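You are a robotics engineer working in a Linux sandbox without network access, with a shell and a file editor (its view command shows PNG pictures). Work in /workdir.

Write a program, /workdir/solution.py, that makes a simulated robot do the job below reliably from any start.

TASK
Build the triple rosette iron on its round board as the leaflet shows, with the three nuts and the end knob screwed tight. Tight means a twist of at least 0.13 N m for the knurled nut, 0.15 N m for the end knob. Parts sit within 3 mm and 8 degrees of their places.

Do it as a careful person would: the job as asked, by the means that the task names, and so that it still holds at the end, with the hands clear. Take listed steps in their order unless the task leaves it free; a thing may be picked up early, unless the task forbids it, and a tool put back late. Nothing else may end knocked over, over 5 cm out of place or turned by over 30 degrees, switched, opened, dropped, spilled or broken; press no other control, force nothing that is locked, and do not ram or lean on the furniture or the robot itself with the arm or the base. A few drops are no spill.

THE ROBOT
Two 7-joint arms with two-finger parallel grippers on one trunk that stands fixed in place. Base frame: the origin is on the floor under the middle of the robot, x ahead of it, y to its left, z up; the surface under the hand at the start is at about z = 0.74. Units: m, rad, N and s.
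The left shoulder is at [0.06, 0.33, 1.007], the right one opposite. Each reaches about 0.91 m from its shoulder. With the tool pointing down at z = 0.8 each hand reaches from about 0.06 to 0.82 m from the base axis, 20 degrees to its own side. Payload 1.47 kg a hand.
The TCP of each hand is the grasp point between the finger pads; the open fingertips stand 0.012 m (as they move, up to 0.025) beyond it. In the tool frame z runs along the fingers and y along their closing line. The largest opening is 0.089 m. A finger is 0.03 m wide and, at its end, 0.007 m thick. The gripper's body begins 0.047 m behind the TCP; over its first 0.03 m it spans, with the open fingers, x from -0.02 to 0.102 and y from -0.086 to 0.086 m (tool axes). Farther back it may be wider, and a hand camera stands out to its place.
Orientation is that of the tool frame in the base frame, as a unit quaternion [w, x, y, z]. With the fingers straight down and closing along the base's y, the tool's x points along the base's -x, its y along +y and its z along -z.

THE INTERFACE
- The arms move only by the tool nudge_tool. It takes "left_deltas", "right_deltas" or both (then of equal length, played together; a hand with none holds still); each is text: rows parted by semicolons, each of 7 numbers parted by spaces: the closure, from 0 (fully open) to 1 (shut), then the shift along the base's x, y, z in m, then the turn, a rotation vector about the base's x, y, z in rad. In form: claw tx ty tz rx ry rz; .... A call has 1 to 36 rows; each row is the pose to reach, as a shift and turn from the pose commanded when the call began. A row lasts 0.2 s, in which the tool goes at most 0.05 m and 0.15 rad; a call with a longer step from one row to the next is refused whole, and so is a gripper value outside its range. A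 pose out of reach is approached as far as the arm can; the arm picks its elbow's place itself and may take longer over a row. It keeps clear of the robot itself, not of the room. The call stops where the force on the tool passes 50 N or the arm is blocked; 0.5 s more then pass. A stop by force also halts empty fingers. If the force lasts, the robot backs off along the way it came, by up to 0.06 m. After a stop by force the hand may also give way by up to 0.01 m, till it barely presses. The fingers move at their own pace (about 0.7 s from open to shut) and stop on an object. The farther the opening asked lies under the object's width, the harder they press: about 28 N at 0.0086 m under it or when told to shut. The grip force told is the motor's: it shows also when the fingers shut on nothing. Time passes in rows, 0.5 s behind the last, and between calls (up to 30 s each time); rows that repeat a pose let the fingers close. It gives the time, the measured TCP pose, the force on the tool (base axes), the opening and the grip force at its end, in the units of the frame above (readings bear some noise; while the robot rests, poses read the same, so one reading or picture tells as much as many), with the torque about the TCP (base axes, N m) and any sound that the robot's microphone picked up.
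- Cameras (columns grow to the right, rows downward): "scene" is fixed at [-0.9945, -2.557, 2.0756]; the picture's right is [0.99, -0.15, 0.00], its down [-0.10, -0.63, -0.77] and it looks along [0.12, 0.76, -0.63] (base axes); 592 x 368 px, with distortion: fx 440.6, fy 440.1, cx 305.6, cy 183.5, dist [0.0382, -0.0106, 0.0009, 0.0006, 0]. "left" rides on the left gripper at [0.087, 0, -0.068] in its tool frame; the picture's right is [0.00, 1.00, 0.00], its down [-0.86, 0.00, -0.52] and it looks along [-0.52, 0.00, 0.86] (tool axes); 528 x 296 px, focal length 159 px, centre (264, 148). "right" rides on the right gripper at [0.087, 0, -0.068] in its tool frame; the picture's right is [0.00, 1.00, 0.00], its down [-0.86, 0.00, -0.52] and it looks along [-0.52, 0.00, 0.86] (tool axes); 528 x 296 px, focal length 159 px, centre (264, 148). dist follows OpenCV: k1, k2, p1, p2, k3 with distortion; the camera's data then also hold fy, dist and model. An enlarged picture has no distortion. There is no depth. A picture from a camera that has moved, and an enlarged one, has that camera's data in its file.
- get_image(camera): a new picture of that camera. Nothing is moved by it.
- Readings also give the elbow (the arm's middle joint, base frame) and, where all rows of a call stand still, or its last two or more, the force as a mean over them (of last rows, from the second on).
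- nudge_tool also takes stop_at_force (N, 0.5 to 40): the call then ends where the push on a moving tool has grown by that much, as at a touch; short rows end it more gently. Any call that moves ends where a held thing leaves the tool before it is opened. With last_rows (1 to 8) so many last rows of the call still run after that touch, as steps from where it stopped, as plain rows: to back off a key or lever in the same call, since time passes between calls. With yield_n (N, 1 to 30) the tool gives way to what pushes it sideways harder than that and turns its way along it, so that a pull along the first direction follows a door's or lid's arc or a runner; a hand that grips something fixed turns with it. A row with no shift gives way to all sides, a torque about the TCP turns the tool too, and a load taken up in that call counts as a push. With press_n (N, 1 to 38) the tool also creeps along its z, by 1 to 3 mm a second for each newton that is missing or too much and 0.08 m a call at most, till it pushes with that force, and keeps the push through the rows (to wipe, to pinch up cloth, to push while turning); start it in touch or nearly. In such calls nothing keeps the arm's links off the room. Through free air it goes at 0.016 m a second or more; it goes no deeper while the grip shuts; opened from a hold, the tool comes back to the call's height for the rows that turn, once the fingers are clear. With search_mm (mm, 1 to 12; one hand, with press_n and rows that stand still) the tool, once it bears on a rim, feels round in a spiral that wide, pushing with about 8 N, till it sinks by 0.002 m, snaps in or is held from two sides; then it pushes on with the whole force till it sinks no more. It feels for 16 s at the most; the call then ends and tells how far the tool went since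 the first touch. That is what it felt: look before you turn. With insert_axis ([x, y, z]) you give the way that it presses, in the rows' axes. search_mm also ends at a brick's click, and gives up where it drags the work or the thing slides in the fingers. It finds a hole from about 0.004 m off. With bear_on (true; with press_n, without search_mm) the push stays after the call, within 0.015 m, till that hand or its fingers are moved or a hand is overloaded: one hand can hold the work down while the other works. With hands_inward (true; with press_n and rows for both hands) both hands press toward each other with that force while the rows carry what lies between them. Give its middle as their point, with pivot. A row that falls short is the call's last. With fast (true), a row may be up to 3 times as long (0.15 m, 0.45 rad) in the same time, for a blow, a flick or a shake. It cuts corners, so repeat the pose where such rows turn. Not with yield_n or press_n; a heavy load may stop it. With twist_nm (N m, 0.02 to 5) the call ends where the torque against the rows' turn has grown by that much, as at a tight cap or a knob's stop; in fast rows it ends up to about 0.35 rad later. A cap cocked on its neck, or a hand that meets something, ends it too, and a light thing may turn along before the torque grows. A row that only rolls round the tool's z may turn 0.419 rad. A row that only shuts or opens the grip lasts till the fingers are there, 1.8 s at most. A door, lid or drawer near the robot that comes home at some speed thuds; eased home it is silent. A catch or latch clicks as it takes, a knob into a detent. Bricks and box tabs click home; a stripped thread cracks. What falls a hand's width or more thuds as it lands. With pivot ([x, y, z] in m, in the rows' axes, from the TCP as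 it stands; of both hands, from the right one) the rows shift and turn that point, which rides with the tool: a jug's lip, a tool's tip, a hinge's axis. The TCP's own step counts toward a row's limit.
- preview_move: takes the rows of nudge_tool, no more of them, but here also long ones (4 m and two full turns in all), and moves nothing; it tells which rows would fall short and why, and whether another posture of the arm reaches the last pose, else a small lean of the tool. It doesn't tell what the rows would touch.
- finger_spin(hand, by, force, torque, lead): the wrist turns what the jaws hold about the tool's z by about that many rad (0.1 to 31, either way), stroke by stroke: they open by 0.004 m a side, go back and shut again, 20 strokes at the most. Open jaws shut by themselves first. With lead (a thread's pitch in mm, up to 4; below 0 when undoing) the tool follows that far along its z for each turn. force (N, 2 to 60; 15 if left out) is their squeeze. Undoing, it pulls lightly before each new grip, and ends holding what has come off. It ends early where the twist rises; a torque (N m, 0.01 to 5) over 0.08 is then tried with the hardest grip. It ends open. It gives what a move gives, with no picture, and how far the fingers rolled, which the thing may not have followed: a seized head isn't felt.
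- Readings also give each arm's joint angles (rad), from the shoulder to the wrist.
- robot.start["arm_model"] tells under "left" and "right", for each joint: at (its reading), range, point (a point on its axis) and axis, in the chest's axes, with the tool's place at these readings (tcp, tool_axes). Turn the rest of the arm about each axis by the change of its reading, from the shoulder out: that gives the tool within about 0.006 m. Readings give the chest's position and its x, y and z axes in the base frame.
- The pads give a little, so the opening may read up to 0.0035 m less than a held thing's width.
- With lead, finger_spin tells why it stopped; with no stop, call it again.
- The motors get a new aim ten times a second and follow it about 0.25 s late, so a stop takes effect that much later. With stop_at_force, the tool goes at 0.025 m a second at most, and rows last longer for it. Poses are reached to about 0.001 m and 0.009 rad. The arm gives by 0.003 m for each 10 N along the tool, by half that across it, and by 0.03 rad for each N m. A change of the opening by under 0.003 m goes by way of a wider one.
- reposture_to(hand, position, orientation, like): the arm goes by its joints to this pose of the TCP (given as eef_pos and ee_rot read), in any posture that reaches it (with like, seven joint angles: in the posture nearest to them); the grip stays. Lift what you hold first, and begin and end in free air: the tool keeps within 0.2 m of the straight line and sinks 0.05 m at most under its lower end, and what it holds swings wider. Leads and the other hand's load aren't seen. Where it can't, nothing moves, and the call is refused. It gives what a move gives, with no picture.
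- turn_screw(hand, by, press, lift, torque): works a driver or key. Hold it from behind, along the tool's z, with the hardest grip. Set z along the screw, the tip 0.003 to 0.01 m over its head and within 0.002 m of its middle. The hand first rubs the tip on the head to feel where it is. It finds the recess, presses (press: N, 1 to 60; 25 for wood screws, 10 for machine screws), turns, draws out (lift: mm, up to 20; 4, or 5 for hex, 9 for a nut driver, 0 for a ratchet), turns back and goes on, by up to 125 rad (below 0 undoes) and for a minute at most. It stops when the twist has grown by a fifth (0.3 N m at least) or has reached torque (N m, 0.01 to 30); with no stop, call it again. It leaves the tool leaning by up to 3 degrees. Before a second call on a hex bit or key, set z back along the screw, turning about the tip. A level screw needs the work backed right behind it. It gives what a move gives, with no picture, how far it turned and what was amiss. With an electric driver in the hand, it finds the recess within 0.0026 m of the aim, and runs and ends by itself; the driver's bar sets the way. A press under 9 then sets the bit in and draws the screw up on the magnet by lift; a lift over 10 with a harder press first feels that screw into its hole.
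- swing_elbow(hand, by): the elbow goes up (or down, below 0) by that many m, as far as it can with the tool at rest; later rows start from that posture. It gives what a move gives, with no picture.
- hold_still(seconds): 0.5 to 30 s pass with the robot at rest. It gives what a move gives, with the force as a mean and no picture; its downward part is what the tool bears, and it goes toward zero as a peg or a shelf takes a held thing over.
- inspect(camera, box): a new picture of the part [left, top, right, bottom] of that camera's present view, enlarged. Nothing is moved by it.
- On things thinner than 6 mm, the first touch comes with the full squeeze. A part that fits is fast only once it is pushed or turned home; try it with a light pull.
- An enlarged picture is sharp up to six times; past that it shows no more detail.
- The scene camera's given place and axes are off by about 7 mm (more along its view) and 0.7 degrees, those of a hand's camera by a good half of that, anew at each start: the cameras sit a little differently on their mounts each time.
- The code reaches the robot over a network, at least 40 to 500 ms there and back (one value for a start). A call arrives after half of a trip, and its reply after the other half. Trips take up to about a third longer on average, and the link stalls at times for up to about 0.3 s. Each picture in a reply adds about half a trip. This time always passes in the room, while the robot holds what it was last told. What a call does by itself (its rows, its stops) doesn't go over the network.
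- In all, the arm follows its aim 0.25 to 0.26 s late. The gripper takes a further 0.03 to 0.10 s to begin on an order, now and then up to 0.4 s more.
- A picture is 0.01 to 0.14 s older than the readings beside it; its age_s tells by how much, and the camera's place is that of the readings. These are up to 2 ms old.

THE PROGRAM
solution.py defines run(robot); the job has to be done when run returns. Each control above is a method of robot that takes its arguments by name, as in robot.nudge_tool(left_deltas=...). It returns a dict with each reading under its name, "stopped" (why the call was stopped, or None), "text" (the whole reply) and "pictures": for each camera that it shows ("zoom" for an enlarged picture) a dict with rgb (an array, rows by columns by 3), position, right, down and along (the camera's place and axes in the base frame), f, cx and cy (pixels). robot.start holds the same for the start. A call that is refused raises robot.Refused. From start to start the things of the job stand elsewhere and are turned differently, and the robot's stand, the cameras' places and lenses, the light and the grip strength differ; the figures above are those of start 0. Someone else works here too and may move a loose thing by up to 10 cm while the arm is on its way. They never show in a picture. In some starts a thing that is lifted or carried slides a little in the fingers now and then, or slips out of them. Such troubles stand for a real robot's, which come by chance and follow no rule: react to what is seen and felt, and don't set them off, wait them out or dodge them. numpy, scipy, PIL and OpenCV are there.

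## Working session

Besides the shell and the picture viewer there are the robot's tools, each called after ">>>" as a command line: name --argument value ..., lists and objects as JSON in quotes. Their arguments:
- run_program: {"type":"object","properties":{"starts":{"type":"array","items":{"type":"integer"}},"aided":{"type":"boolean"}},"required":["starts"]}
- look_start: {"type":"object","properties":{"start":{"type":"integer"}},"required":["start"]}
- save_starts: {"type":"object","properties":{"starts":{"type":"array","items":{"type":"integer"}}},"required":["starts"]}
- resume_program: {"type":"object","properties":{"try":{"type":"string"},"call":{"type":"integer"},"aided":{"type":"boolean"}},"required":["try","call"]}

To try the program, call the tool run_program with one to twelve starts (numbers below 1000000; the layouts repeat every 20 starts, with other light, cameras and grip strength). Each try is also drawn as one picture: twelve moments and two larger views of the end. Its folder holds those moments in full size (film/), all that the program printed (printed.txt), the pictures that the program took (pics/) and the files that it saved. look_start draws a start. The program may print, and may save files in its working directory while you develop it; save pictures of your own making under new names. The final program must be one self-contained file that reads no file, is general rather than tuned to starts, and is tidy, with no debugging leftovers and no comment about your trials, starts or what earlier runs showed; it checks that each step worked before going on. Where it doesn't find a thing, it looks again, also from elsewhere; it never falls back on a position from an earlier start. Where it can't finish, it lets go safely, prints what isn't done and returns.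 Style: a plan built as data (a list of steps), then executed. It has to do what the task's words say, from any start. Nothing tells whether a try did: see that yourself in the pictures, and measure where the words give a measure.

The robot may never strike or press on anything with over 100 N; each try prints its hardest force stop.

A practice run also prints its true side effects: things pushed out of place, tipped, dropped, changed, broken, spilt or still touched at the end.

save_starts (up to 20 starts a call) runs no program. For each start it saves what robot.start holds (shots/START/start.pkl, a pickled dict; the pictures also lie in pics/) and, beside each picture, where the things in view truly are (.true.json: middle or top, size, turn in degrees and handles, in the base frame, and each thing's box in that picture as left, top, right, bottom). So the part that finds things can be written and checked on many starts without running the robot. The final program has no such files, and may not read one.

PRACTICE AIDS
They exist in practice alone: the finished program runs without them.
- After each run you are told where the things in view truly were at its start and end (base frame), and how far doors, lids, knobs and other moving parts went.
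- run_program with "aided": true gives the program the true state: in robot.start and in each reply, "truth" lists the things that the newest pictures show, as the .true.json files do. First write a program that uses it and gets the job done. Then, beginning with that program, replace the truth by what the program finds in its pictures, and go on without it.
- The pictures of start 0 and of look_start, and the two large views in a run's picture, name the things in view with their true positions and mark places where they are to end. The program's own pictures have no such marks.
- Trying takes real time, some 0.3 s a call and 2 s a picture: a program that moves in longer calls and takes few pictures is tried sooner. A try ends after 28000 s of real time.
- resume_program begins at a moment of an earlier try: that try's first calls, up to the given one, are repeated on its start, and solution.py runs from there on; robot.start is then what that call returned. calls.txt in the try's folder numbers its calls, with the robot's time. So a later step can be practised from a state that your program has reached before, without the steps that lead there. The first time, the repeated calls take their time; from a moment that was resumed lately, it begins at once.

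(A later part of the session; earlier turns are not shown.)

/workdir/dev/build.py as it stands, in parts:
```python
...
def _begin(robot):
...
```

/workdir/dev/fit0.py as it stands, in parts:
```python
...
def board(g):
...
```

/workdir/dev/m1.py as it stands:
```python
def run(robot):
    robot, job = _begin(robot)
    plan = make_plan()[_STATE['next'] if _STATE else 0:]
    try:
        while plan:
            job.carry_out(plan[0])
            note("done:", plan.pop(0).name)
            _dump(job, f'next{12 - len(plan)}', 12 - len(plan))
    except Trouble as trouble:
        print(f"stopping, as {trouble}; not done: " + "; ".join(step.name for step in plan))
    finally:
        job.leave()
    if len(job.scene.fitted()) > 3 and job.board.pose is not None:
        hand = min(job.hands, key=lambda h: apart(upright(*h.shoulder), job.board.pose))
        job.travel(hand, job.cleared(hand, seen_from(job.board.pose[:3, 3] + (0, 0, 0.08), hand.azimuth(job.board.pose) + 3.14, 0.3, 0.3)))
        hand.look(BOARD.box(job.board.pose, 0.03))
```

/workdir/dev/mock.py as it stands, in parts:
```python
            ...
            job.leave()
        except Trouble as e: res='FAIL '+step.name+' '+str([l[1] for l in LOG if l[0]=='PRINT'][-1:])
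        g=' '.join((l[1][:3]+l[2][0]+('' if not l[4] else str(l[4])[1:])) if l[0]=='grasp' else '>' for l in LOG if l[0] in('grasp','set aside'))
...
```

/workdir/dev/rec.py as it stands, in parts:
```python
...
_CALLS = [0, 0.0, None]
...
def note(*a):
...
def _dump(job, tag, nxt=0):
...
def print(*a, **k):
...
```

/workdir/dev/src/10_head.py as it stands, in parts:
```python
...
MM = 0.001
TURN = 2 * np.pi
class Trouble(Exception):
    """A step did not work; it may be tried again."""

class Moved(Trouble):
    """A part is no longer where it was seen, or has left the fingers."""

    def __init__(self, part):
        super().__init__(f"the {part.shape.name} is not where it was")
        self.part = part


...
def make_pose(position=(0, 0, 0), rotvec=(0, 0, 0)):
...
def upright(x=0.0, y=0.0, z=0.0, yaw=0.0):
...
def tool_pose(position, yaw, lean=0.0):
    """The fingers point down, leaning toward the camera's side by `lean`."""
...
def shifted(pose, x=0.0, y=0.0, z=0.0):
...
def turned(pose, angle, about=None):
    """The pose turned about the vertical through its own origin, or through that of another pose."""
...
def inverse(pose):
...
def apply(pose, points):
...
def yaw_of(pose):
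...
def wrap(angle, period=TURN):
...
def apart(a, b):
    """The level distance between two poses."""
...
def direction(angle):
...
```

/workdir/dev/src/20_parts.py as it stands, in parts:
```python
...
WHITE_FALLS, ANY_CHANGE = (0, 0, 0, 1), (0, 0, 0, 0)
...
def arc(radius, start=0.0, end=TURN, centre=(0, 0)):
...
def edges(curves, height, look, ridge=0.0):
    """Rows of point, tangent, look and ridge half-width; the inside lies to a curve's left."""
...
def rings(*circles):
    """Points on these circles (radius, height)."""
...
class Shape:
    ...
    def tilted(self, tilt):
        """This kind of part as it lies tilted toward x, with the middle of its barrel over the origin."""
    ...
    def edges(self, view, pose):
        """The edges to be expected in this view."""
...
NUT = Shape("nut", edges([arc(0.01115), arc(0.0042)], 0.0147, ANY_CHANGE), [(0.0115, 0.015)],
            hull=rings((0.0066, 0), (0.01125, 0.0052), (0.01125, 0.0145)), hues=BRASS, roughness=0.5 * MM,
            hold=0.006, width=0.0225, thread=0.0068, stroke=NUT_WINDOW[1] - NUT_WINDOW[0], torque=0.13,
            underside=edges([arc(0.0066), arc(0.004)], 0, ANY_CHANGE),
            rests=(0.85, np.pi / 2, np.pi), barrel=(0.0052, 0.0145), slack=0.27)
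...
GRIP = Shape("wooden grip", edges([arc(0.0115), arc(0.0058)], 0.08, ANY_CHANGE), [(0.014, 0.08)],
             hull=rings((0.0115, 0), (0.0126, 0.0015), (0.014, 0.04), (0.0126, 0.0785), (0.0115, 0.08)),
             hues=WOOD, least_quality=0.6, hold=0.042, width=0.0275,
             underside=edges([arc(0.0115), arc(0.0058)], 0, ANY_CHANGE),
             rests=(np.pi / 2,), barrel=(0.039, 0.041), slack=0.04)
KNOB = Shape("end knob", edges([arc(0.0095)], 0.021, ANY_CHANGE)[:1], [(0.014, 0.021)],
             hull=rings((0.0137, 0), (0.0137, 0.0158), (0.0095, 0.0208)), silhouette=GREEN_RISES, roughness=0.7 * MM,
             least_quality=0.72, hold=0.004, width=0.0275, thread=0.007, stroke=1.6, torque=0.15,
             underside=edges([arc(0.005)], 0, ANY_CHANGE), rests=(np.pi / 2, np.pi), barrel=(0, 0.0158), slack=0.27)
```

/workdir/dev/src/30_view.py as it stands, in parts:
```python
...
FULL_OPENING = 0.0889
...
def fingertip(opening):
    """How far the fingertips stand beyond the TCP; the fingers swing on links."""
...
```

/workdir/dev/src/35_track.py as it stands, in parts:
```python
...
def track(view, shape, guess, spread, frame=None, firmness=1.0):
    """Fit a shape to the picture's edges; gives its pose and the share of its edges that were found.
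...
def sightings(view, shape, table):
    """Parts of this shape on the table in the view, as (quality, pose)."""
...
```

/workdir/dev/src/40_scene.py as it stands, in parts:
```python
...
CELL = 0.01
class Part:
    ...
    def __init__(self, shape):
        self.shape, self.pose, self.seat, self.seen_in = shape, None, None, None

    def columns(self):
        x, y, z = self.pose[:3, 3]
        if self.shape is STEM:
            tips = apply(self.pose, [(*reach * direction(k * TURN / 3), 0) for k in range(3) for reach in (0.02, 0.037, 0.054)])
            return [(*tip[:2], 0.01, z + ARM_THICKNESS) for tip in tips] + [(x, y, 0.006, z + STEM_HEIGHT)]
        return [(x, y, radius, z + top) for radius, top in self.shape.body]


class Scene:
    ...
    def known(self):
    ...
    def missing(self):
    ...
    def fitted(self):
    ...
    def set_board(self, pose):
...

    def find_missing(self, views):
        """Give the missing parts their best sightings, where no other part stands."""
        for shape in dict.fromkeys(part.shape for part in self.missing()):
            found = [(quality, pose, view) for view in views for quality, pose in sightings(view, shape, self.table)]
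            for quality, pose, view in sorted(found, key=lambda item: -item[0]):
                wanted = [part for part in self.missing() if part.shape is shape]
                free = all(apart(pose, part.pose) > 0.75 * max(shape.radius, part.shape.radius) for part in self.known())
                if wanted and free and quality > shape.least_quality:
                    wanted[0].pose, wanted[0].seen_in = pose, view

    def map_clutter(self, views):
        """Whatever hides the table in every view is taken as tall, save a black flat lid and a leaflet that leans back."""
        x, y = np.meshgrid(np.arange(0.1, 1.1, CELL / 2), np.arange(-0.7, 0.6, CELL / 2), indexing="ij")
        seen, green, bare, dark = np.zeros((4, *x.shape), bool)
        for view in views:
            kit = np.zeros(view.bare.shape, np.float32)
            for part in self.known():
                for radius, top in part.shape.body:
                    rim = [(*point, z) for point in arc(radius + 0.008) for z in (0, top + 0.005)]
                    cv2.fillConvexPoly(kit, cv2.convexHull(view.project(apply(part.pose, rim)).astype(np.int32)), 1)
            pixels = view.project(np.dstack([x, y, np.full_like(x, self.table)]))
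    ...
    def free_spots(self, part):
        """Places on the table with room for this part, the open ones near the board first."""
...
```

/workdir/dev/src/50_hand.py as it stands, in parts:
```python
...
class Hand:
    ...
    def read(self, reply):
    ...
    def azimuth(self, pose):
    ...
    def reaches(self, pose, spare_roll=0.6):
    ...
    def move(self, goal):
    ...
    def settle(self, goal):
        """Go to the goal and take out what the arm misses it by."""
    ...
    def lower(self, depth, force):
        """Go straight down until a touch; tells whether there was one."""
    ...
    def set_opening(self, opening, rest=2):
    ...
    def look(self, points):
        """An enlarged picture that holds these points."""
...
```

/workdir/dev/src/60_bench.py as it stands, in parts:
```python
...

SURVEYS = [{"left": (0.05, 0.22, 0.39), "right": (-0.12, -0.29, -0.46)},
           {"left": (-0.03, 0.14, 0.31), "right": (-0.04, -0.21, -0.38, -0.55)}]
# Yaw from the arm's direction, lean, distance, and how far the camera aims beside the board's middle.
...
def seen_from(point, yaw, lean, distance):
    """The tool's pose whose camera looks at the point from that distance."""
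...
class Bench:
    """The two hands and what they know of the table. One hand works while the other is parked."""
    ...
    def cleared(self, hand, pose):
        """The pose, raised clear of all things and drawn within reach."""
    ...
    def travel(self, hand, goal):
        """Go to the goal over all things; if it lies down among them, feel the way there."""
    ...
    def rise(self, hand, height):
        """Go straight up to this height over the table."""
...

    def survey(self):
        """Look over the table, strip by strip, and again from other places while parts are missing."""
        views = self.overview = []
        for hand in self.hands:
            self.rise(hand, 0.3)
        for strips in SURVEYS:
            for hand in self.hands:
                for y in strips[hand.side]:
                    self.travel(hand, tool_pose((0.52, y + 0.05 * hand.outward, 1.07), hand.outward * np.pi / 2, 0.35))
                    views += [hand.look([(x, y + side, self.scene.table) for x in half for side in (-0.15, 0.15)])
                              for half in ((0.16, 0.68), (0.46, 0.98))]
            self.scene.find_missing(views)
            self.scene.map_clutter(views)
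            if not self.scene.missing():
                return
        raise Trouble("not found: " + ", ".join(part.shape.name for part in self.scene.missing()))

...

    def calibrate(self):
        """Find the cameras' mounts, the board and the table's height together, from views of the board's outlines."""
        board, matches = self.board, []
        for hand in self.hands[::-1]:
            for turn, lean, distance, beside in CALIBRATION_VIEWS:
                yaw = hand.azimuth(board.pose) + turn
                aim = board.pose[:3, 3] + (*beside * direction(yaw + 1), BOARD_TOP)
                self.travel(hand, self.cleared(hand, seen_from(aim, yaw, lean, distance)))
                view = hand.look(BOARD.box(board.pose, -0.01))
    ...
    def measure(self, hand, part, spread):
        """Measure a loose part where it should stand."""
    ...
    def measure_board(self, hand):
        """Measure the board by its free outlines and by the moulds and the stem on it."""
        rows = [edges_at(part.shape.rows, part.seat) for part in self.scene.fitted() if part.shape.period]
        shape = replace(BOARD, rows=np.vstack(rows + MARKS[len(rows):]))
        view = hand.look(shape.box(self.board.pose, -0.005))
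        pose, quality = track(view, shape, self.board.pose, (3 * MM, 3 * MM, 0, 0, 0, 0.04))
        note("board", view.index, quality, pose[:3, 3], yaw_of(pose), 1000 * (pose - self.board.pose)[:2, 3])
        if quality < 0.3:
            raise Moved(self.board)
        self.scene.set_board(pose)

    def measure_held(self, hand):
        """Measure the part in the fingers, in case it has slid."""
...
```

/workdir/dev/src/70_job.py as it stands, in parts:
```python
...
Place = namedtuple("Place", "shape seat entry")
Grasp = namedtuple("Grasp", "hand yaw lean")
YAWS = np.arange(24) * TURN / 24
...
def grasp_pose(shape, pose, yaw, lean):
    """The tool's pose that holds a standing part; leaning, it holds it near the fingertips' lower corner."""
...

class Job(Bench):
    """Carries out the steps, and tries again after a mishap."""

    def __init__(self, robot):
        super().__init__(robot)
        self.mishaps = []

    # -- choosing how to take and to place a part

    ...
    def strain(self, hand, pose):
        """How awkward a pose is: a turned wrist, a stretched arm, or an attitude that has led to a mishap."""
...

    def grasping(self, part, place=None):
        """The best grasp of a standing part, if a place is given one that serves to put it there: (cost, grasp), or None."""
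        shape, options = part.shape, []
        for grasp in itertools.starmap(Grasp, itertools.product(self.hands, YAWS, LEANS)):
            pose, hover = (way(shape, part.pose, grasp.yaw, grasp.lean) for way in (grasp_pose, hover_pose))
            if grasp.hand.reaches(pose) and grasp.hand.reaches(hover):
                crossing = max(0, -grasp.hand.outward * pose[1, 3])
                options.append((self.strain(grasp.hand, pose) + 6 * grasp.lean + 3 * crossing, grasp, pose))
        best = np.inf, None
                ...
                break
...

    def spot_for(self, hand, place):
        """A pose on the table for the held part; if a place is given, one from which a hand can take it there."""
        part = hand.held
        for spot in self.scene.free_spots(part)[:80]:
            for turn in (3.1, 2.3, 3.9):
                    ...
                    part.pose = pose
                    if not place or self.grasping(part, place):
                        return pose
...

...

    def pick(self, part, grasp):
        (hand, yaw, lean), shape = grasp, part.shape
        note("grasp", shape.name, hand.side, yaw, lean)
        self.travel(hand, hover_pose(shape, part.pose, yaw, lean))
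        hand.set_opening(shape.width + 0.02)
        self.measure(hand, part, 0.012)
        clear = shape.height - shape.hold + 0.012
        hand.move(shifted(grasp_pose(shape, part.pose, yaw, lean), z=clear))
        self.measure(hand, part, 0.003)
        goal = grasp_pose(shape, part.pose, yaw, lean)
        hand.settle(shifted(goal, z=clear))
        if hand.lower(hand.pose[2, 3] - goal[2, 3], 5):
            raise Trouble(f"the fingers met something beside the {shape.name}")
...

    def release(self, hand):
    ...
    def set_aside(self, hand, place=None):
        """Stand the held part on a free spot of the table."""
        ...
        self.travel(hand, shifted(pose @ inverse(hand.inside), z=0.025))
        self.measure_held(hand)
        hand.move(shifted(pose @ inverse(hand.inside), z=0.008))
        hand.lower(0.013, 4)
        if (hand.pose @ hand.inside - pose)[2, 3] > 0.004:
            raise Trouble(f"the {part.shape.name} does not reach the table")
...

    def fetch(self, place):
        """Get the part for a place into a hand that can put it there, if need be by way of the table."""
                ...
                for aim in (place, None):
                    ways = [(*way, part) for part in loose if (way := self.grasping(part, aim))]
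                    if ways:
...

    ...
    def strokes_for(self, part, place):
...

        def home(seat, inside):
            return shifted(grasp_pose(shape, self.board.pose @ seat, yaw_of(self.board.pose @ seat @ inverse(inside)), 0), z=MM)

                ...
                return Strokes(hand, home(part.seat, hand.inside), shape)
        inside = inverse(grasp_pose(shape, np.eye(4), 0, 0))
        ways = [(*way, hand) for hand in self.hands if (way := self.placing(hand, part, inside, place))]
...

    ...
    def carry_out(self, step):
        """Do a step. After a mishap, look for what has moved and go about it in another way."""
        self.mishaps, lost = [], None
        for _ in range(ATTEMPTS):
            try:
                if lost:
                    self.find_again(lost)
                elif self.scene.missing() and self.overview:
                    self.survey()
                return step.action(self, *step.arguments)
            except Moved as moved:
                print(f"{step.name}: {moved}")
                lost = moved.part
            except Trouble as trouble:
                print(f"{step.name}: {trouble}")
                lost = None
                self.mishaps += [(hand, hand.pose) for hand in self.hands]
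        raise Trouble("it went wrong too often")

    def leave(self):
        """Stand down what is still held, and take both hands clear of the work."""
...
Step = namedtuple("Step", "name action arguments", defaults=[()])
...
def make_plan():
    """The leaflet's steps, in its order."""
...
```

View /workdir/dev/t.png

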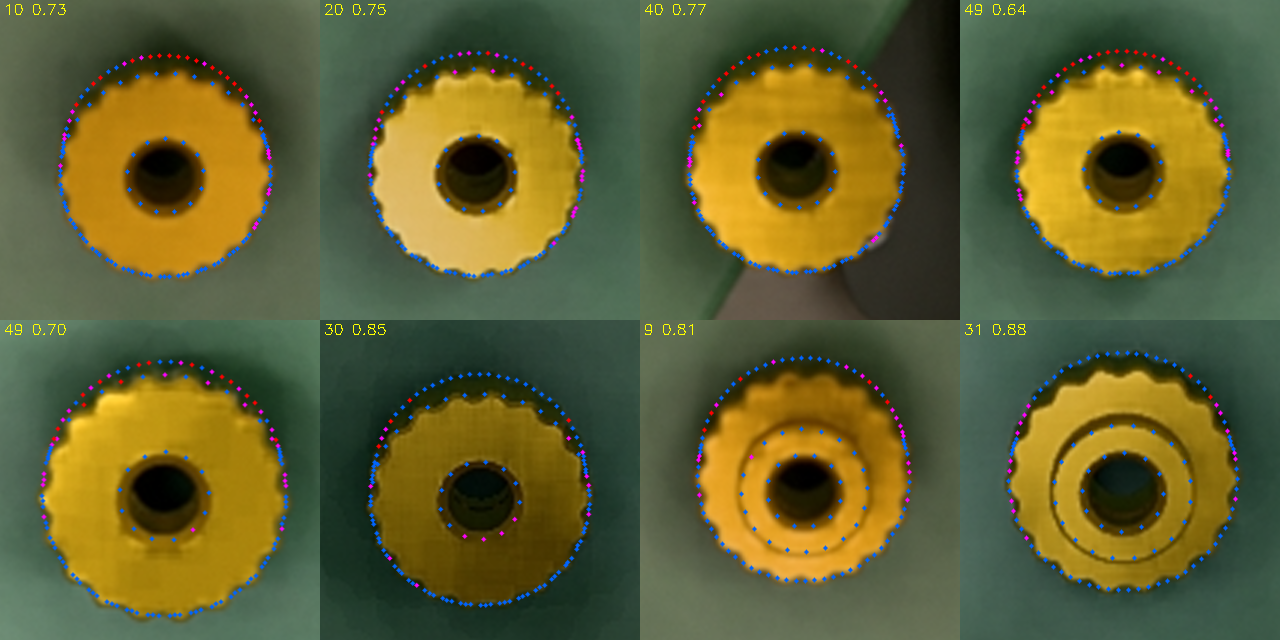

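```bash
cd /workdir/dev; cat > ed.py <<'E'
def edit(p,*pairs):
    p='/workdir/dev/src/'+p; s=open(p).read()
    for a,b in pairs:
        assert s.count(a)==1,(p,a,s.count(a)); s=s.replace(a,b)
    open(p,'w').write(s)
def between(p,a,b,new):
    p='/workdir/dev/src/'+p; s=open(p).read(); assert s.count(a)==1,(a,s.count(a)); i=s.index(a); j=s.index(b,i+1) if b else len(s)
    open(p,'w').write(s[:i]+new+s[j:])
E
python - <<'E'
from ed import *
edit('20_parts.py',("underside=edges([arc(0.0066), arc(0.004)], 0, ANY_CHANGE)","underside=edges([arc(0.0066)] * 3 + [arc(0.004)], 0, ANY_CHANGE)"),
("underside=edges([arc(0.005)], 0, ANY_CHANGE), rests","underside=edges([arc(0.005)] * 2, 0, ANY_CHANGE),\n             rests"))
between('40_scene.py','    def find_missing','    def map_clutter','''    def vacant(self, shape, pose):
        return all(apart(pose, part.pose) > 0.75 * max(shape.kind.radius, part.shape.kind.radius) for part in self.known())

    def find_missing(self, views):
        """Give the missing parts their best sightings, where no other part stands."""
        for shape in dict.fromkeys(part.shape for part in self.missing()):
            found = [(quality, pose, view) for view in views for quality, pose in sightings(view, shape, self.table)]
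            for quality, pose, view in sorted(found, key=lambda item: -item[0]):
                wanted = [part for part in self.missing() if part.shape is shape]
                if wanted and self.vacant(shape, pose) and quality > shape.least_quality:
                    wanted[0].pose, wanted[0].seen_in = pose, view

    def strays(self, view, kind):
        """Parts of this kind, standing or fallen, where nothing was before: (shape, pose), the likeliest first."""
        found = []
        for shape in [kind] + [kind.tilted(tilt) for tilt in kind.rests]:
            for quality, pose in sightings(view, shape, self.table):
                open_table = cdist(pose[None, :2, 3], self.clutter[:, :2]).min(initial=1) > CELL
                if open_table and self.vacant(shape, pose) and quality > 0.85 * shape.least_quality:
                    found.append((quality - 0.04 * (shape is not kind), shape, pose))
        return [item[1:] for item in sorted(found, key=lambda item: -item[0])]

''')
edit('40_scene.py',("np.arange(-0.7, 0.6, CELL / 2)","np.arange(-0.8, 0.6, CELL / 2)"))
edit('60_bench.py',('''SURVEYS = [{"left": (0.05, 0.22, 0.39), "right": (-0.12, -0.29, -0.46)},
           {"left": (-0.03, 0.14, 0.31), "right": (-0.04, -0.21, -0.38, -0.55)}]''','''SURVEYS = [{"left": (0.05, 0.22, 0.39), "right": (-0.12, -0.29, -0.46, -0.62)},
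           {"left": (-0.03, 0.14, 0.31), "right": (-0.04, -0.21, -0.38, -0.54)}]'''))
between('60_bench.py','    def survey','    def calibrate','''    def scan(self, strips):
        """Views of the table, strip by strip."""
        for hand in self.hands:
            for y in strips[hand.side]:
                self.travel(hand, tool_pose((0.52, y + 0.05 * hand.outward, 1.07), hand.outward * np.pi / 2, 0.35))
                yield from [hand.look([(x, y + side, self.scene.table) for x in half for side in (-0.15, 0.15)])
                            for half in ((0.16, 0.68), (0.46, 0.98))]

    def survey(self):
        """Look over the table, and again from other places while parts are missing."""
        for hand in self.hands:
            self.rise(hand, 0.3)
        for strips in SURVEYS:
            self.overview += self.scan(strips)
            self.scene.find_missing(self.overview)
            self.scene.map_clutter(self.overview)
            if not self.scene.missing():
                return
        raise Trouble("not found: " + ", ".join(part.shape.name for part in self.scene.missing()))

    def view_of(self, centre, radius, turn, lean, distance):
        """A view of a place on the table, taken by the nearer arm from a side that is turned from its direction."""
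        centre = np.array([*centre[:2], self.scene.table])
        hand = min(self.hands, key=lambda hand: np.linalg.norm(hand.shoulder - centre))
        yaw = hand.azimuth(upright(*centre)) + turn
        self.travel(hand, self.cleared(hand, seen_from(centre, yaw, lean, distance)))
        hand.set_opening(FULL_OPENING, rest=3)
        return hand.look(centre + rings((radius, 0), (radius, 0.02)))

    def find_again(self, part):
        """Look for a part around its last place, then all over the table, and see from close by how it stands or lies."""
        if part.pose is not None:
            part.pose, part.last_place = None, part.pose[:3, 3]
        kind = part.shape.kind
        for hand in self.hands:
            self.rise(hand, 0.22)
        nearby = (self.view_of(part.last_place, 0.13 + kind.radius, turn, 0.35, 0.34) for turn in (3.1, 2.0, 4.2))
        for view in itertools.chain(nearby, *map(self.scan, SURVEYS)):
            for part.shape, place in self.scene.strays(view, kind)[:1]:
                for turn in (3.1, 2.1, 4.1):
                    part.pose = place
                    close = self.view_of(place[:3, 3], part.shape.radius + 0.015, turn, 0.15, 0.16 + kind.radius)
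                    part.pose = None
                    for shape, pose in self.scene.strays(close, kind):
                        if apart(pose, place) < 0.03:
                            part.shape, part.pose = shape, pose
                            note("found again", close.index, part.shape.name, shape.tilt, part.pose[:3, 3], yaw_of(part.pose))
                            return
        raise GaveUp(f"the {kind.name} is nowhere to be found")

''')
edit('10_head.py',('''class Moved(Trouble):''','''class GaveUp(Exception):
    """The job cannot be finished."""


class Moved(Trouble):'''))
edit('40_scene.py',("self.shape, self.pose, self.seat, self.seen_in = shape, None, None, None","self.shape, self.pose, self.seat = shape, None, None\n        self.seen_in, self.last_place = None, None"))

between('70_job.py','Grasp = namedtuple','class Job(Bench)','''# `grip` is the tool's pose in the part's frame.
Grasp = namedtuple("Grasp", "hand grip")
YAWS = np.arange(24) * TURN / 24
LEANS = (0.0, 0.3, 0.55, -0.3, -0.5, 0.85)
LEAN_RANGE = (-0.55, 1.1)  # beyond it the gripper's body meets the table
PAD = 0.015  # half a finger's width
ATTEMPTS = 7


def standing_grip(shape, yaw, lean):
    """The grip of a standing part; leaning, the fingertips take a low one near their lower corner."""
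    aside = 0.01 * lean * (shape.hold < 0.01)
    height = max(shape.hold + 0.006 * abs(np.tan(lean)), 0.0035 + (PAD - abs(aside)) * abs(np.sin(lean)))
    return tool_pose((0, 0, height), yaw, lean) @ upright(aside, 0, -fingertip(shape.width))


def righting_grips(shape, righter):
    """Grips of a fallen part that let the hand's lean turn it to the righter shape, with how deep they take it."""
    turn = shape.tilt - righter.tilt
    before, after = (apply(way.rest, (0, 0, np.mean(shape.barrel)))[2] for way in (shape, righter))
    for yaw, change in ((0, -turn), (np.pi, turn)):
        for lean in np.linspace(LEAN_RANGE[0] - min(change, 0), LEAN_RANGE[1] - max(change, 0), 4):
            aside = np.linspace(-0.008, 0.008, 17)
            depths = [(height - PAD * abs(np.sin(angle)) + aside * np.sin(angle)) / np.cos(angle)
                      for height, angle in ((before - 0.002, lean), (after + 0.002, lean + change))]
            depth = np.minimum(*depths).clip(max=0.01) - 0.01 * np.abs(aside)
            grip = tool_pose((0, 0, before), yaw, lean) @ upright(aside[depth.argmax()], 0, depth.max() - fingertip(shape.width))
            yield grip, depth.max() + np.ptp(shape.barrel) / 2 * abs(grip[:3, 2] @ shape.rest[:3, 2])


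def over(part, grip, gap):
    """The tool's pose over a grip, with the fingertips that far above the part."""
    tips = apply(grip, (0, 0, fingertip(part.shape.width)))[2]
    return shifted(part.pose @ grip, z=part.shape.height - tips + gap)


''')
between('70_job.py','    def grasping','    def spot_for','''    def grasping(self, part, grips, place=None):
        """The best of these (grip, cost), if a place is given one that serves to put the part there: (cost, grasp), or None."""
        options = []
        for hand, (grip, cost) in itertools.product(self.hands, grips):
            pose = part.pose @ grip
            if hand.reaches(pose) and hand.reaches(over(part, grip, HOVER)):
                crossing = max(0, -hand.outward * pose[1, 3])
                options.append((cost + self.strain(hand, pose) + 3 * crossing, hand, grip))
        best = np.inf, None
        for cost, hand, grip in sorted(options, key=lambda option: option[0]):
            if cost >= best[0]:
                break
            room = self.room(hand, part.pose @ grip, part.shape.width + 0.02, [part])
            cost += 200 * max(0, 0.02 - room)
            if room > 0.003 and cost < best[0]:
                placing = self.placing(hand, part, inverse(grip), place) if place else (0, None)
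                if placing and cost + placing[0] < best[0]:
                    best = cost + placing[0], Grasp(hand, grip)
        return best if best[1] else None

    def taking(self, part, place=None):
        """The best grasp of a standing part: (cost, grasp), or None."""
        return self.grasping(part, [(standing_grip(part.shape, yaw, lean), 6 * abs(lean) + 3 * (not 0 <= lean < 0.6))
                                    for yaw in YAWS for lean in LEANS], place)

''')
edit('70_job.py',("if not place or self.grasping(part, place):","if not place or self.taking(part, place):"),
("(way := self.grasping(part, aim))","(way := self.taking(part, aim))"),
("PAD = 0.015","HOVER = 0.04\nPAD = 0.015"),
("return shifted(grasp_pose(shape, self.board.pose @ seat, yaw_of(self.board.pose @ seat @ inverse(inside)), 0), z=MM)","return shifted(self.board.pose @ seat @ standing_grip(shape, yaw_of(inverse(inside)), 0), z=MM)"),
("inside = inverse(grasp_pose(shape, np.eye(4), 0, 0))","inside = inverse(standing_grip(shape, 0, 0))"))
between('70_job.py','    def pick(','        if hand.lower(hand.pose[2, 3] - goal','''    def pick(self, part, grasp):
        (hand, grip), shape = grasp, part.shape
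        note("grasp", shape.name, hand.side, yaw_of(part.pose @ grip), round(np.arcsin(grip[2, 0]), 2))
        self.travel(hand, over(part, grip, HOVER))
        hand.set_opening(shape.width + 0.02)
        self.measure(hand, part, 0.012)
        hand.move(over(part, grip, 0.012))
        self.measure(hand, part, 0.003)
        hand.settle(over(part, grip, 0.012))
        goal = part.pose @ grip
''')
edit('70_job.py',('''    def fetch(self, place):''','''    def stand_up(self, part):
        """Turn a fallen part upright, a quarter turn at a time: take it leaning one way, set it down leaning the other."""
        for _ in range(5):
            if not any(hand.held for hand in self.hands):
                shape = part.shape
                righter = shape.tilted(max(0, shape.tilt - np.pi / 2) + shape.slack)
                grips = [(turned(grip, yaw, np.eye(4)), 500 * max(0, 0.006 - depth))
                         for grip, depth in righting_grips(shape, righter) if depth > 0.003
                         for yaw in ([0] if shape.period else YAWS)]
                way = self.grasping(part, grips)
                if not way:
                    raise Trouble(f"no hand can take the fallen {shape.name}")
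                self.pick(part, way[1])
                hand = way[1].hand
                heading = 0 if shape.period else wrap(yaw_of(inverse(hand.inside)) - ...)
                hand.inside = hand.inside @ shape.rest @ inverse(righter.rest)
                part.shape = righter
            self.set_aside(next(hand for hand in self.hands if hand.held))
            self.find_again(part)
            if not part.shape.tilt:
                return
        raise Trouble(f"the {part.shape.name} does not stay upright")

    def fetch(self, place):'''))
E
```

```text
(no output)
```

```bash
cd /workdir/dev; python - <<'E'
from ed import *
between('70_job.py','    def stand_up(','    def fetch(','''    def tip_up(self, part):
        """Turn a fallen part up to a quarter turn toward upright: take it leaning one way, set it down leaning the other."""
        if not any(hand.held for hand in self.hands):
            shape, ways = part.shape, []
            righter = shape.tilted(max(0, shape.tilt - np.pi / 2) + shape.slack)
            grips = [(grip, 500 * max(0, 0.006 - depth) + 2 * abs(grip[2, 0]))
                     for grip, depth in righting_grips(shape, righter) if depth > 0.003]
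            for part.pose in [turned(part.pose, yaw) for yaw in ([0] if shape.period else YAWS)]:
                if way := self.grasping(part, grips):
                    ways.append((*way, part.pose))
            if not ways:
                raise Trouble(f"no hand can take the fallen {shape.name}")
            _, grasp, part.pose = min(ways, key=lambda way: way[0])
            self.pick(part, grasp)
            part.shape, grasp.hand.inside = righter, inverse(righter.rest @ inverse(shape.rest) @ grasp.grip)
        self.set_aside(next(hand for hand in self.hands if hand.held))
        part.lose()

    def restore(self):
        """Find what has moved, and stand up what has fallen over."""
        if self.board.lost:
            self.survey()
        for part in self.scene.parts[1:]:
            for _ in range(6):
                if part.lost:
                    self.find_again(part)
                if not part.shape.tilt:
                    break
                self.tip_up(part)
            else:
                raise GaveUp(f"the {part.shape.name} does not stay upright")

''')
edit('70_job.py',('''        self.measure_held(hand)
        hand.move(shifted(pose @ inverse(hand.inside), z=0.008))
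        hand.lower(0.013, 4)
        if (hand.pose @ hand.inside - pose)[2, 3] > 0.004:''','''        hand.lower(0.03, 4)
        if (hand.pose @ hand.inside - pose)[2, 3] > 0.009:'''),
("self.scene.free_spots(part)[:80]:","self.scene.free_spots(part)[2 * len(self.mishaps):][:80]:"),
('''        self.mishaps, lost = [], None
''','''        self.mishaps = []
'''),
('''                if lost:
                    self.find_again(lost)
                elif self.scene.missing() and self.overview:
                    self.survey()
''','''                self.restore()
'''),
("                lost = moved.part\n","                moved.part.lose()\n"),
("                lost = None\n",""),
('raise Trouble("it went wrong too often")','raise GaveUp("it went wrong too often")'),
('''    except Trouble as trouble:
        print(f"stopping, as {trouble}; not done''','''    except GaveUp as reason:
        print(f"stopping, as {reason}; not done'''))
edit('40_scene.py',('''    def columns(self):
        x, y, z''','''    def lose(self):
        self.pose, self.last_place = None, self.pose[:3, 3]

    @property
    def lost(self):
        return self.pose is None and self.last_place is not None

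    def columns(self):
        x, y, z'''))
edit('60_bench.py',('''        if part.pose is not None:
            part.pose, part.last_place = None, part.pose[:3, 3]
''',''),
('''        for hand in self.hands:
            self.rise(hand, 0.3)
        for strips''','''        self.overview = []
        for hand in self.hands:
            self.rise(hand, 0.3)
        for strips'''),
('''        hand.set_opening(FULL_OPENING, rest=3)
''','''        if not hand.held:
            hand.set_opening(FULL_OPENING, rest=3)
'''),
('''        pose, quality = track(view, shape, self.board.pose, (3 * MM, 3 * MM, 0, 0, 0, 0.04))
        note("board", view.index, quality, pose[:3, 3], yaw_of(pose), 1000 * (pose - self.board.pose)[:2, 3])
        if quality < 0.3:
            raise Moved(self.board)
        self.scene.set_board(pose)
''','''        for spread in (3 * MM, 12 * MM):
            pose, quality = track(view, shape, self.board.pose, (spread, spread, 0, 0, 0, 13 * spread))
            note("board", view.index, quality, pose[:3, 3], yaw_of(pose), 1000 * (pose - self.board.pose)[:2, 3])
            if quality > 0.3:
                return self.scene.set_board(pose)
        raise Trouble("the board is not to be made out") if self.scene.fitted() else Moved(self.board)
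'''))
s=open('m1.py').read().replace("except Trouble as trouble","except GaveUp as trouble"); open('m1.py','w').write(s)
s=open('mock.py').read().replace("except Trouble as e","except GaveUp as e"); open('mock.py','w').write(s)
E
cat > v6.py <<'E'
from util import *
for k in (NUT,KNOB,GRIP):
    for t in k.rests:
        sh=k.tilted(t); r=sh.tilted(max(0,t-np.pi/2)+k.slack)
        print(k.name,round(t,2),[(round(float(np.arcsin(g[2,0])),2),round(float(np.arcsin((r.rest@inverse(sh.rest)@g)[2,0])),2),round(1000*d,1)) for g,d in righting_grips(sh,r)].__repr__().replace('np.float64',''))
E
python v6.py; python v4.py | cut -c1-100
```

```text
nut 0.85 [(0.03, -0.55, (12.0)), (0.39, -0.19, (11.4)), (0.74, 0.16, (10.9)), (1.1, 0.52, (11.5)), (-0.55, 0.03, (11.2)), (-0.19, 0.39, (10.8)), (0.16, 0.74, (10.8)), (0.52, 1.1, (7.7))]
nut 1.57 [(0.75, -0.55, (6.3)), (0.87, -0.43, (7.8)), (0.98, -0.32, (9.8)), (1.1, -0.2, (10.5)), (-0.55, 0.75, (4.6)), (-0.43, 0.87, (4.7)), (-0.32, 0.98, (5.5)), (-0.2, 1.1, (6.4))]
nut 3.14 [(0.75, -0.55, (0.4)), (0.87, -0.43, (-1.2)), (0.98, -0.32, (-3.2)), (1.1, -0.2, (-5.9)), (-0.55, 0.75, (2.1)), (-0.43, 0.87, (2.2)), (-0.32, 0.98, (2.9)), (-0.2, 1.1, (4.2))]
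end knob 1.57 [(0.75, -0.55, (9.9)), (0.87, -0.43, (11.3)), (0.98, -0.32, (13.6)), (1.1, -0.2, (16.0)), (-0.55, 0.75, (8.3)), (-0.43, 0.87, (8.2)), (-0.32, 0.98, (8.4)), (-0.2, 1.1, (9.3))]
end knob 3.14 [(0.75, -0.55, (12.4)), (0.87, -0.43, (13.4)), (0.98, -0.32, (13.5)), (1.1, -0.2, (13.5)), (-0.55, 0.75, (12.5)), (-0.43, 0.87, (13.1)), (-0.32, 0.98, (14.4)), (-0.2, 1.1, (15.8))]
wooden grip 1.57 [(0.98, -0.55, (10.8)), (1.02, -0.51, (10.8)), (1.06, -0.47, (10.8)), (1.1, -0.43, (10.8)), (-0.55, 0.98, (10.1)), (-0.51, 1.02, (10.2)), (-0.47, 1.06, (10.2)), (-0.43, 1.1, (10.2))]
0 nut 49  0  0  0  0 | 72 97 69 53 | 74 98 68 61 | 73 97 70 54 5.0s
1 nut 0 82 65 77 55 | 82 55 59 50 | 86 69 67 40 | 76 55 58 46 6.4s
3 end k 0 98 56 67 1.3s
4 end k 163  0  0  0 | 67 81 68 | 66 84 60 | 91 59 75 3.0s
9 nut 180 62 59 66 42 | 60 70 71 91 | 62 68 74 86 | 57 71 72 92 9.5s
10 nut 0 82 63  0 51 | 73 51 58 47 | 71 54 63 41 | 86 65 58 40 7.8s
17 woode 88  0 30 |  0 99 |  0 99 |  0 99 3.7s
18 nut 180 84 81 84 80 | 63 70 77 91 | 69 73 76 90 |  0  0  0  0 5.1s
19 nut 90 68 78 96 69 | 55 65 94 59 | 55 56 94 55 | 58 59 95 68 11.8s
20 nut 0 93 70 69 59 | 81 57 59 44 | 75 66 61 42 | 81 68 63 47 10.2s
21 end k 0 98 58 60 0.8s
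29 woode 88  0 81 |  0 100 |  0 97 |  0 83 4.5s
30 nut 0  0  0  0  0 | 81 67 62 48 | 85 67 69  0 | 80 67 76 61 6.2s
31 nut 180 86 75 75 81 | 62 70 76 93 | 63 64 66 86 | 51 65 66 90 8.6s
38 woode 88  0 87 |  0 98 |  0 96 |  0 86 2.6s
40 nut 0  0 58 61  0 | 77 60 69 46 |  0  0  0  0 |  0 59  0  0 3.4s
41 nut 180  0  0  0  0 |  0  0  0  0 |  0  0  0  0 |  0  0  0  0 1.3s
46 woode 0 94  0 0.3s
47 woode 0 94  0 0.7s
48 woode 0 65  0 0.2s
49 nut 0  0  0 50  0 | 64 57 59 51 | 76 62 68 45 | 69 59 52 50 3.2s
```

```bash
cd /workdir/dev; cat > m4.py <<'E'

def _tilt(part, hand):
    name = {'nut': 'knurl', 'end knob': 'end k'}.get(part.shape.name, part.shape.name[:5])
    ts = [t for t in _CALLS[2] if t['name'][:5] == name and np.hypot(*(t['centre'][:2] - part.pose[:2, 3])) < 0.03]
    return [(t['tilt'], t['centre']) for t in ts]
_find = Bench.find_again
def _found(self, part):
    _find(self, part)
    note('CHECK', part.shape.name, round(np.degrees(part.shape.tilt)), _tilt(part, None))
Bench.find_again = _found
def _knock(self, part, to):
    if not part.shape.tilt:
        part.shape = part.shape.tilted(0); part.shape.period = 0
    shape, ways = part.shape, []
    righter = shape.tilted(to)
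    grips = [(grip, 500 * max(0, 0.006 - depth) + 2 * abs(grip[2, 0])) for grip, depth in righting_grips(shape, righter) if depth > 0.003]
    for part.pose in [turned(part.pose, yaw) for yaw in ([0] if shape.period else YAWS)]:
        if way := self.grasping(part, grips): ways.append((*way, part.pose))
    if not ways:
        raise Trouble("knock: no way")
    _, grasp, part.pose = min(ways, key=lambda way: way[0])
    self.pick(part, grasp)
    part.shape, grasp.hand.inside = righter, inverse(righter.rest @ inverse(shape.rest) @ grasp.grip)
    self.set_aside(grasp.hand); part.lose(); self.find_again(part)
def _drop(job, part, rng):
    way = job.taking(part); hand = way[1].hand
    job.pick(part, way[1])
    hand.move(shifted(hand.pose, z=rng.choice([0.03, 0.05, 0.07])) @ make_pose(rotvec=(0, rng.uniform(0, 0.5), 0)))
    job.release(hand); part.lose()
def run(robot):
    robot, job = _begin(robot)
    for step in make_plan()[:2]: job.carry_out(step)
    _dump(job, 'cal', 2)
    P = job.scene.parts; rng = np.random.default_rng(int(abs(job.board.pose[0, 3]) * 1e6))
    for part, tos in ((P[5], (1.3, 2.87)), (P[6], (0.85,)), (P[10], (1.3, 2.87)), (P[9], (1.5,)), (P[7], ()), (P[7], ()), (P[10], ()), (P[9], ())):
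        note('CASE', part.shape.name, tos)
        try:
            job.mishaps = []
            for to in tos: _knock(job, part, to)
            if not tos: _drop(job, part, rng)
        except Moved as e: note('TROUBLE knock', e); e.part.lose()
        except Trouble as e: note('TROUBLE knock', e)
        except GaveUp as e: note('GAVEUP', e); part.last_place = None; continue
        try: job.carry_out(Step('restore', lambda job: None))
        except GaveUp as e:
            note('GAVEUP', e); break
    job.leave()
E
python build.py m4.py
```

```text
(no output)
```

>>> run_program --starts '[160,163,166,171]' --aided true

```text
start 160: the program ran to its end; ended at 409 s after 167 calls; force stops 0; side effects: ri knob is still touched; picture: runs/027_start160/film.png
truly, at the start (base frame, m): rosette board middle [0.582, 0.015, 0.754], turned -92.0 degrees; heart batter mould middle [0.615, 0.228, 0.759], turned 84.0 degrees; flower batter mould middle [0.561, 0.31, 0.759], turned -113.0 degrees; clover batter mould middle [0.491, 0.18, 0.759], turned 151.0 degrees; three-armed stem middle [0.619, -0.175, 0.812], turned -102.0 degrees; heat guard middle [0.625, -0.334, 0.747], turned 54.0 degrees; wooden grip middle [0.409, -0.039, 0.78], turned 14.0 degrees; knurled nut middle [0.599, 0.151, 0.747], turned 21.0 degrees; knurled nut middle [0.411, 0.036, 0.747], turned 20.0 degrees; knurled nut middle [0.483, -0.295, 0.747], turned 3.0 degrees; end knob middle [0.433, -0.241, 0.75], turned -153.0 degrees
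truly, at the end (base frame, m): rosette board middle [0.582, 0.015, 0.754], turned -92.0 degrees; heart batter mould middle [0.615, 0.228, 0.759], turned 84.0 degrees; flower batter mould middle [0.561, 0.31, 0.759], turned -113.0 degrees; clover batter mould middle [0.491, 0.18, 0.759], turned 151.0 degrees; three-armed stem middle [0.619, -0.175, 0.812], turned -102.0 degrees; heat guard middle [0.625, -0.334, 0.747], turned 54.0 degrees; wooden grip middle [0.423, -0.096, 0.753], turned 14.0 degrees; knurled nut middle [0.599, 0.151, 0.747], turned 21.0 degrees; knurled nut middle [0.454, 0.068, 0.747], turned 17.0 degrees; knurled nut middle [0.48, -0.153, 0.747], turned -129.0 degrees; end knob middle [0.409, -0.33, 0.919], turned -57.0 degrees; piston rod middle [0.555, -0.408, 0.798], turned 90.0 degrees; pump spring middle [0.635, -0.41, 0.762], turned 90.0 degrees; pump lid middle [0.535, -0.53, 0.751], turned -90.0 degrees; guide bush middle [0.42, -0.59, 0.751], turned 90.0 degrees; pump body middle [0.645, -0.53, 0.806], turned -90.0 degrees

start 163: the program ran to its end; ended at 863 s after 364 calls; force stops 0; side effects: none; picture: runs/027_start163/film.png
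truly, at the start (base frame, m): rosette board middle [0.604, -0.023, 0.754], turned 103.0 degrees; heart batter mould middle [0.509, 0.234, 0.759], turned -109.0 degrees; flower batter mould middle [0.619, 0.248, 0.759], turned 115.0 degrees; clover batter mould middle [0.782, 0.182, 0.759], turned -69.0 degrees; three-armed stem middle [0.53, -0.351, 0.812], turned -90.0 degrees; heat guard middle [0.413, -0.055, 0.747], turned -50.0 degrees; wooden grip middle [0.508, -0.23, 0.78], turned 82.0 degrees; knurled nut middle [0.429, 0.206, 0.747], turned -18.0 degrees; knurled nut middle [0.427, 0.097, 0.747], turned 12.0 degrees; knurled nut middle [0.597, -0.255, 0.747], turned -70.0 degrees; end knob middle [0.699, -0.233, 0.75], turned -57.0 degrees; thumb nut middle [0.53, 0.455, 0.75], turned 90.0 degrees; piston rod middle [0.555, -0.458, 0.798], turned 90.0 degrees; end bush middle [0.6, 0.455, 0.745], turned 101.0 degrees
truly, at the end (base frame, m): rosette board middle [0.604, -0.023, 0.754], turned 103.0 degrees; heart batter mould middle [0.509, 0.234, 0.759], turned -109.0 degrees; flower batter mould middle [0.619, 0.248, 0.759], turned 115.0 degrees; clover batter mould middle [0.782, 0.182, 0.759], turned -69.0 degrees; three-armed stem middle [0.53, -0.351, 0.812], turned -90.0 degrees; heat guard middle [0.413, -0.055, 0.747], turned -50.0 degrees; wooden grip middle [0.512, -0.18, 0.78], turned -160.0 degrees; knurled nut middle [0.429, 0.206, 0.747], turned -18.0 degrees; knurled nut middle [0.449, 0.061, 0.747], turned -19.0 degrees; knurled nut middle [0.597, -0.255, 0.747], turned -70.0 degrees; end knob middle [0.421, -0.181, 0.75], turned -79.0 degrees; wheel spacer middle [0.475, 0.52, 0.745], turned 134.0 degrees; guide bush middle [0.42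, -0.64, 0.751], turned 90.0 degrees; wheel spacer middle [0.475, 0.58, 0.745], turned 123.0 degrees; docker frame middle [0.6, 0.624, 0.842], turned -90.0 degrees; thumb nut middle [0.53, 0.455, 0.75], turned 90.0 degrees

start 166: the program ran to its end; ended at 1441 s after 795 calls; force stops 0; side effects: none; picture: runs/027_start166/film.png
truly, at the start (base frame, m): rosette board middle [0.605, 0.037, 0.754], turned -90.0 degrees; heart batter mould middle [0.751, 0.305, 0.759], turned -97.0 degrees; flower batter mould middle [0.502, 0.199, 0.759], turned 2.0 degrees; clover batter mould middle [0.623, 0.213, 0.759], turned -78.0 degrees; three-armed stem middle [0.676, -0.26, 0.812], turned 7.0 degrees; heat guard middle [0.54, -0.145, 0.747], turned 38.0 degrees; wooden grip middle [0.464, -0.133, 0.78], turned 19.0 degrees; knurled nut middle [0.418, 0.111, 0.747], turned -82.0 degrees; knurled nut middle [0.442, 0.0, 0.747], turned 68.0 degrees; knurled nut middle [0.387, -0.05, 0.747], turned 51.0 degrees; end knob middle [0.507, -0.265, 0.75], turned -68.0 degrees; piston rod middle [0.555, -0.408, 0.798], turned 90.0 degrees; pump spring middle [0.635, -0.41, 0.762], turned 90.0 degrees; pump lid middle [0.535, -0.53, 0.751], turned -90.0 degrees
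truly, at the end (base frame, m): rosette board middle [0.605, 0.037, 0.754], turned -90.0 degrees; heart batter mould middle [0.751, 0.305, 0.759], turned -97.0 degrees; flower batter mould middle [0.502, 0.199, 0.759], turned 2.0 degrees; clover batter mould middle [0.623, 0.213, 0.759], turned -78.0 degrees; three-armed stem middle [0.676, -0.26, 0.812], turned 7.0 degrees; heat guard middle [0.54, -0.145, 0.747], turned 38.0 degrees; wooden grip middle [0.689, -0.12, 0.78], turned 176.0 degrees; knurled nut middle [0.418, 0.092, 0.747], turned -91.0 degrees; knurled nut middle [0.423, 0.305, 0.747], turned -86.0 degrees; knurled nut middle [0.387, -0.05, 0.747], turned 51.0 degrees; end knob middle [0.509, -0.27, 0.75], turned 68.0 degrees; guide bush middle [0.42, -0.59, 0.751], turned 90.0 degrees; wheel spacer middle [0.475, 0.57, 0.745], turned 134.0 degrees; thumb nut middle [0.53, 0.505, 0.75], turned 90.0 degrees; wheel spacer middle [0.475, 0.63, 0.745], turned 123.0 degrees; pump lid middle [0.535, -0.53, 0.751], turned -90.0 degrees

start 171: the program ran to its end; ended at 1216 s after 622 calls; force stops 0; side effects: none; picture: runs/027_start171/film.png
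truly, at the start (base frame, m): rosette board middle [0.496, -0.022, 0.754], turned -80.0 degrees; heart batter mould middle [0.289, 0.092, 0.759], turned -167.0 degrees; flower batter mould middle [0.676, 0.273, 0.759], turned -76.0 degrees; clover batter mould middle [0.389, 0.21, 0.759], turned -99.0 degrees; three-armed stem middle [0.502, -0.237, 0.812], turned -92.0 degrees; heat guard middle [0.382, -0.288, 0.747], turned 157.0 degrees; wooden grip middle [0.361, -0.186, 0.78], turned -164.0 degrees; knurled nut middle [0.571, 0.241, 0.747], turned -27.0 degrees; knurled nut middle [0.331, -0.118, 0.747], turned 55.0 degrees; knurled nut middle [0.347, -0.359, 0.747], turned -30.0 degrees; end knob middle [0.559, -0.41, 0.75], turned -154.0 degrees; piston rod middle [0.455, -0.458, 0.798], turned 90.0 degrees; pump spring middle [0.535, -0.46, 0.762], turned 90.0 degrees; rosette iron leaflet middle [0.777, -0.039, 0.873], turned -103.0 degrees
truly, at the end (base frame, m): rosette board middle [0.496, -0.022, 0.754], turned -80.0 degrees; heart batter mould middle [0.289, 0.092, 0.759], turned -167.0 degrees; flower batter mould middle [0.676, 0.273, 0.759], turned -76.0 degrees; clover batter mould middle [0.389, 0.21, 0.759], turned -99.0 degrees; three-armed stem middle [0.505, -0.235, 0.812], turned -91.0 degrees; heat guard middle [0.382, -0.288, 0.747], turned 157.0 degrees; wooden grip middle [0.604, -0.331, 0.78], turned 158.0 degrees; knurled nut middle [0.598, 0.153, 0.747], turned -86.0 degrees; knurled nut middle [0.331, -0.118, 0.747], turned 55.0 degrees; knurled nut middle [0.516, 0.209, 0.747], turned -35.0 degrees; end knob middle [0.33, -0.06, 0.75], turned -30.0 degrees; docker frame middle [0.5, 0.624, 0.842], turned -90.0 degrees;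 wheel spacer middle [0.375, 0.52, 0.745], turned 134.0 degrees; piston rod middle [0.455, -0.458, 0.798], turned 90.0 degrees; wheel spacer middle [0.375, 0.58, 0.745], turned 123.0 degrees; thumb nut middle [0.43, 0.455, 0.75], turned 90.0 degrees
```

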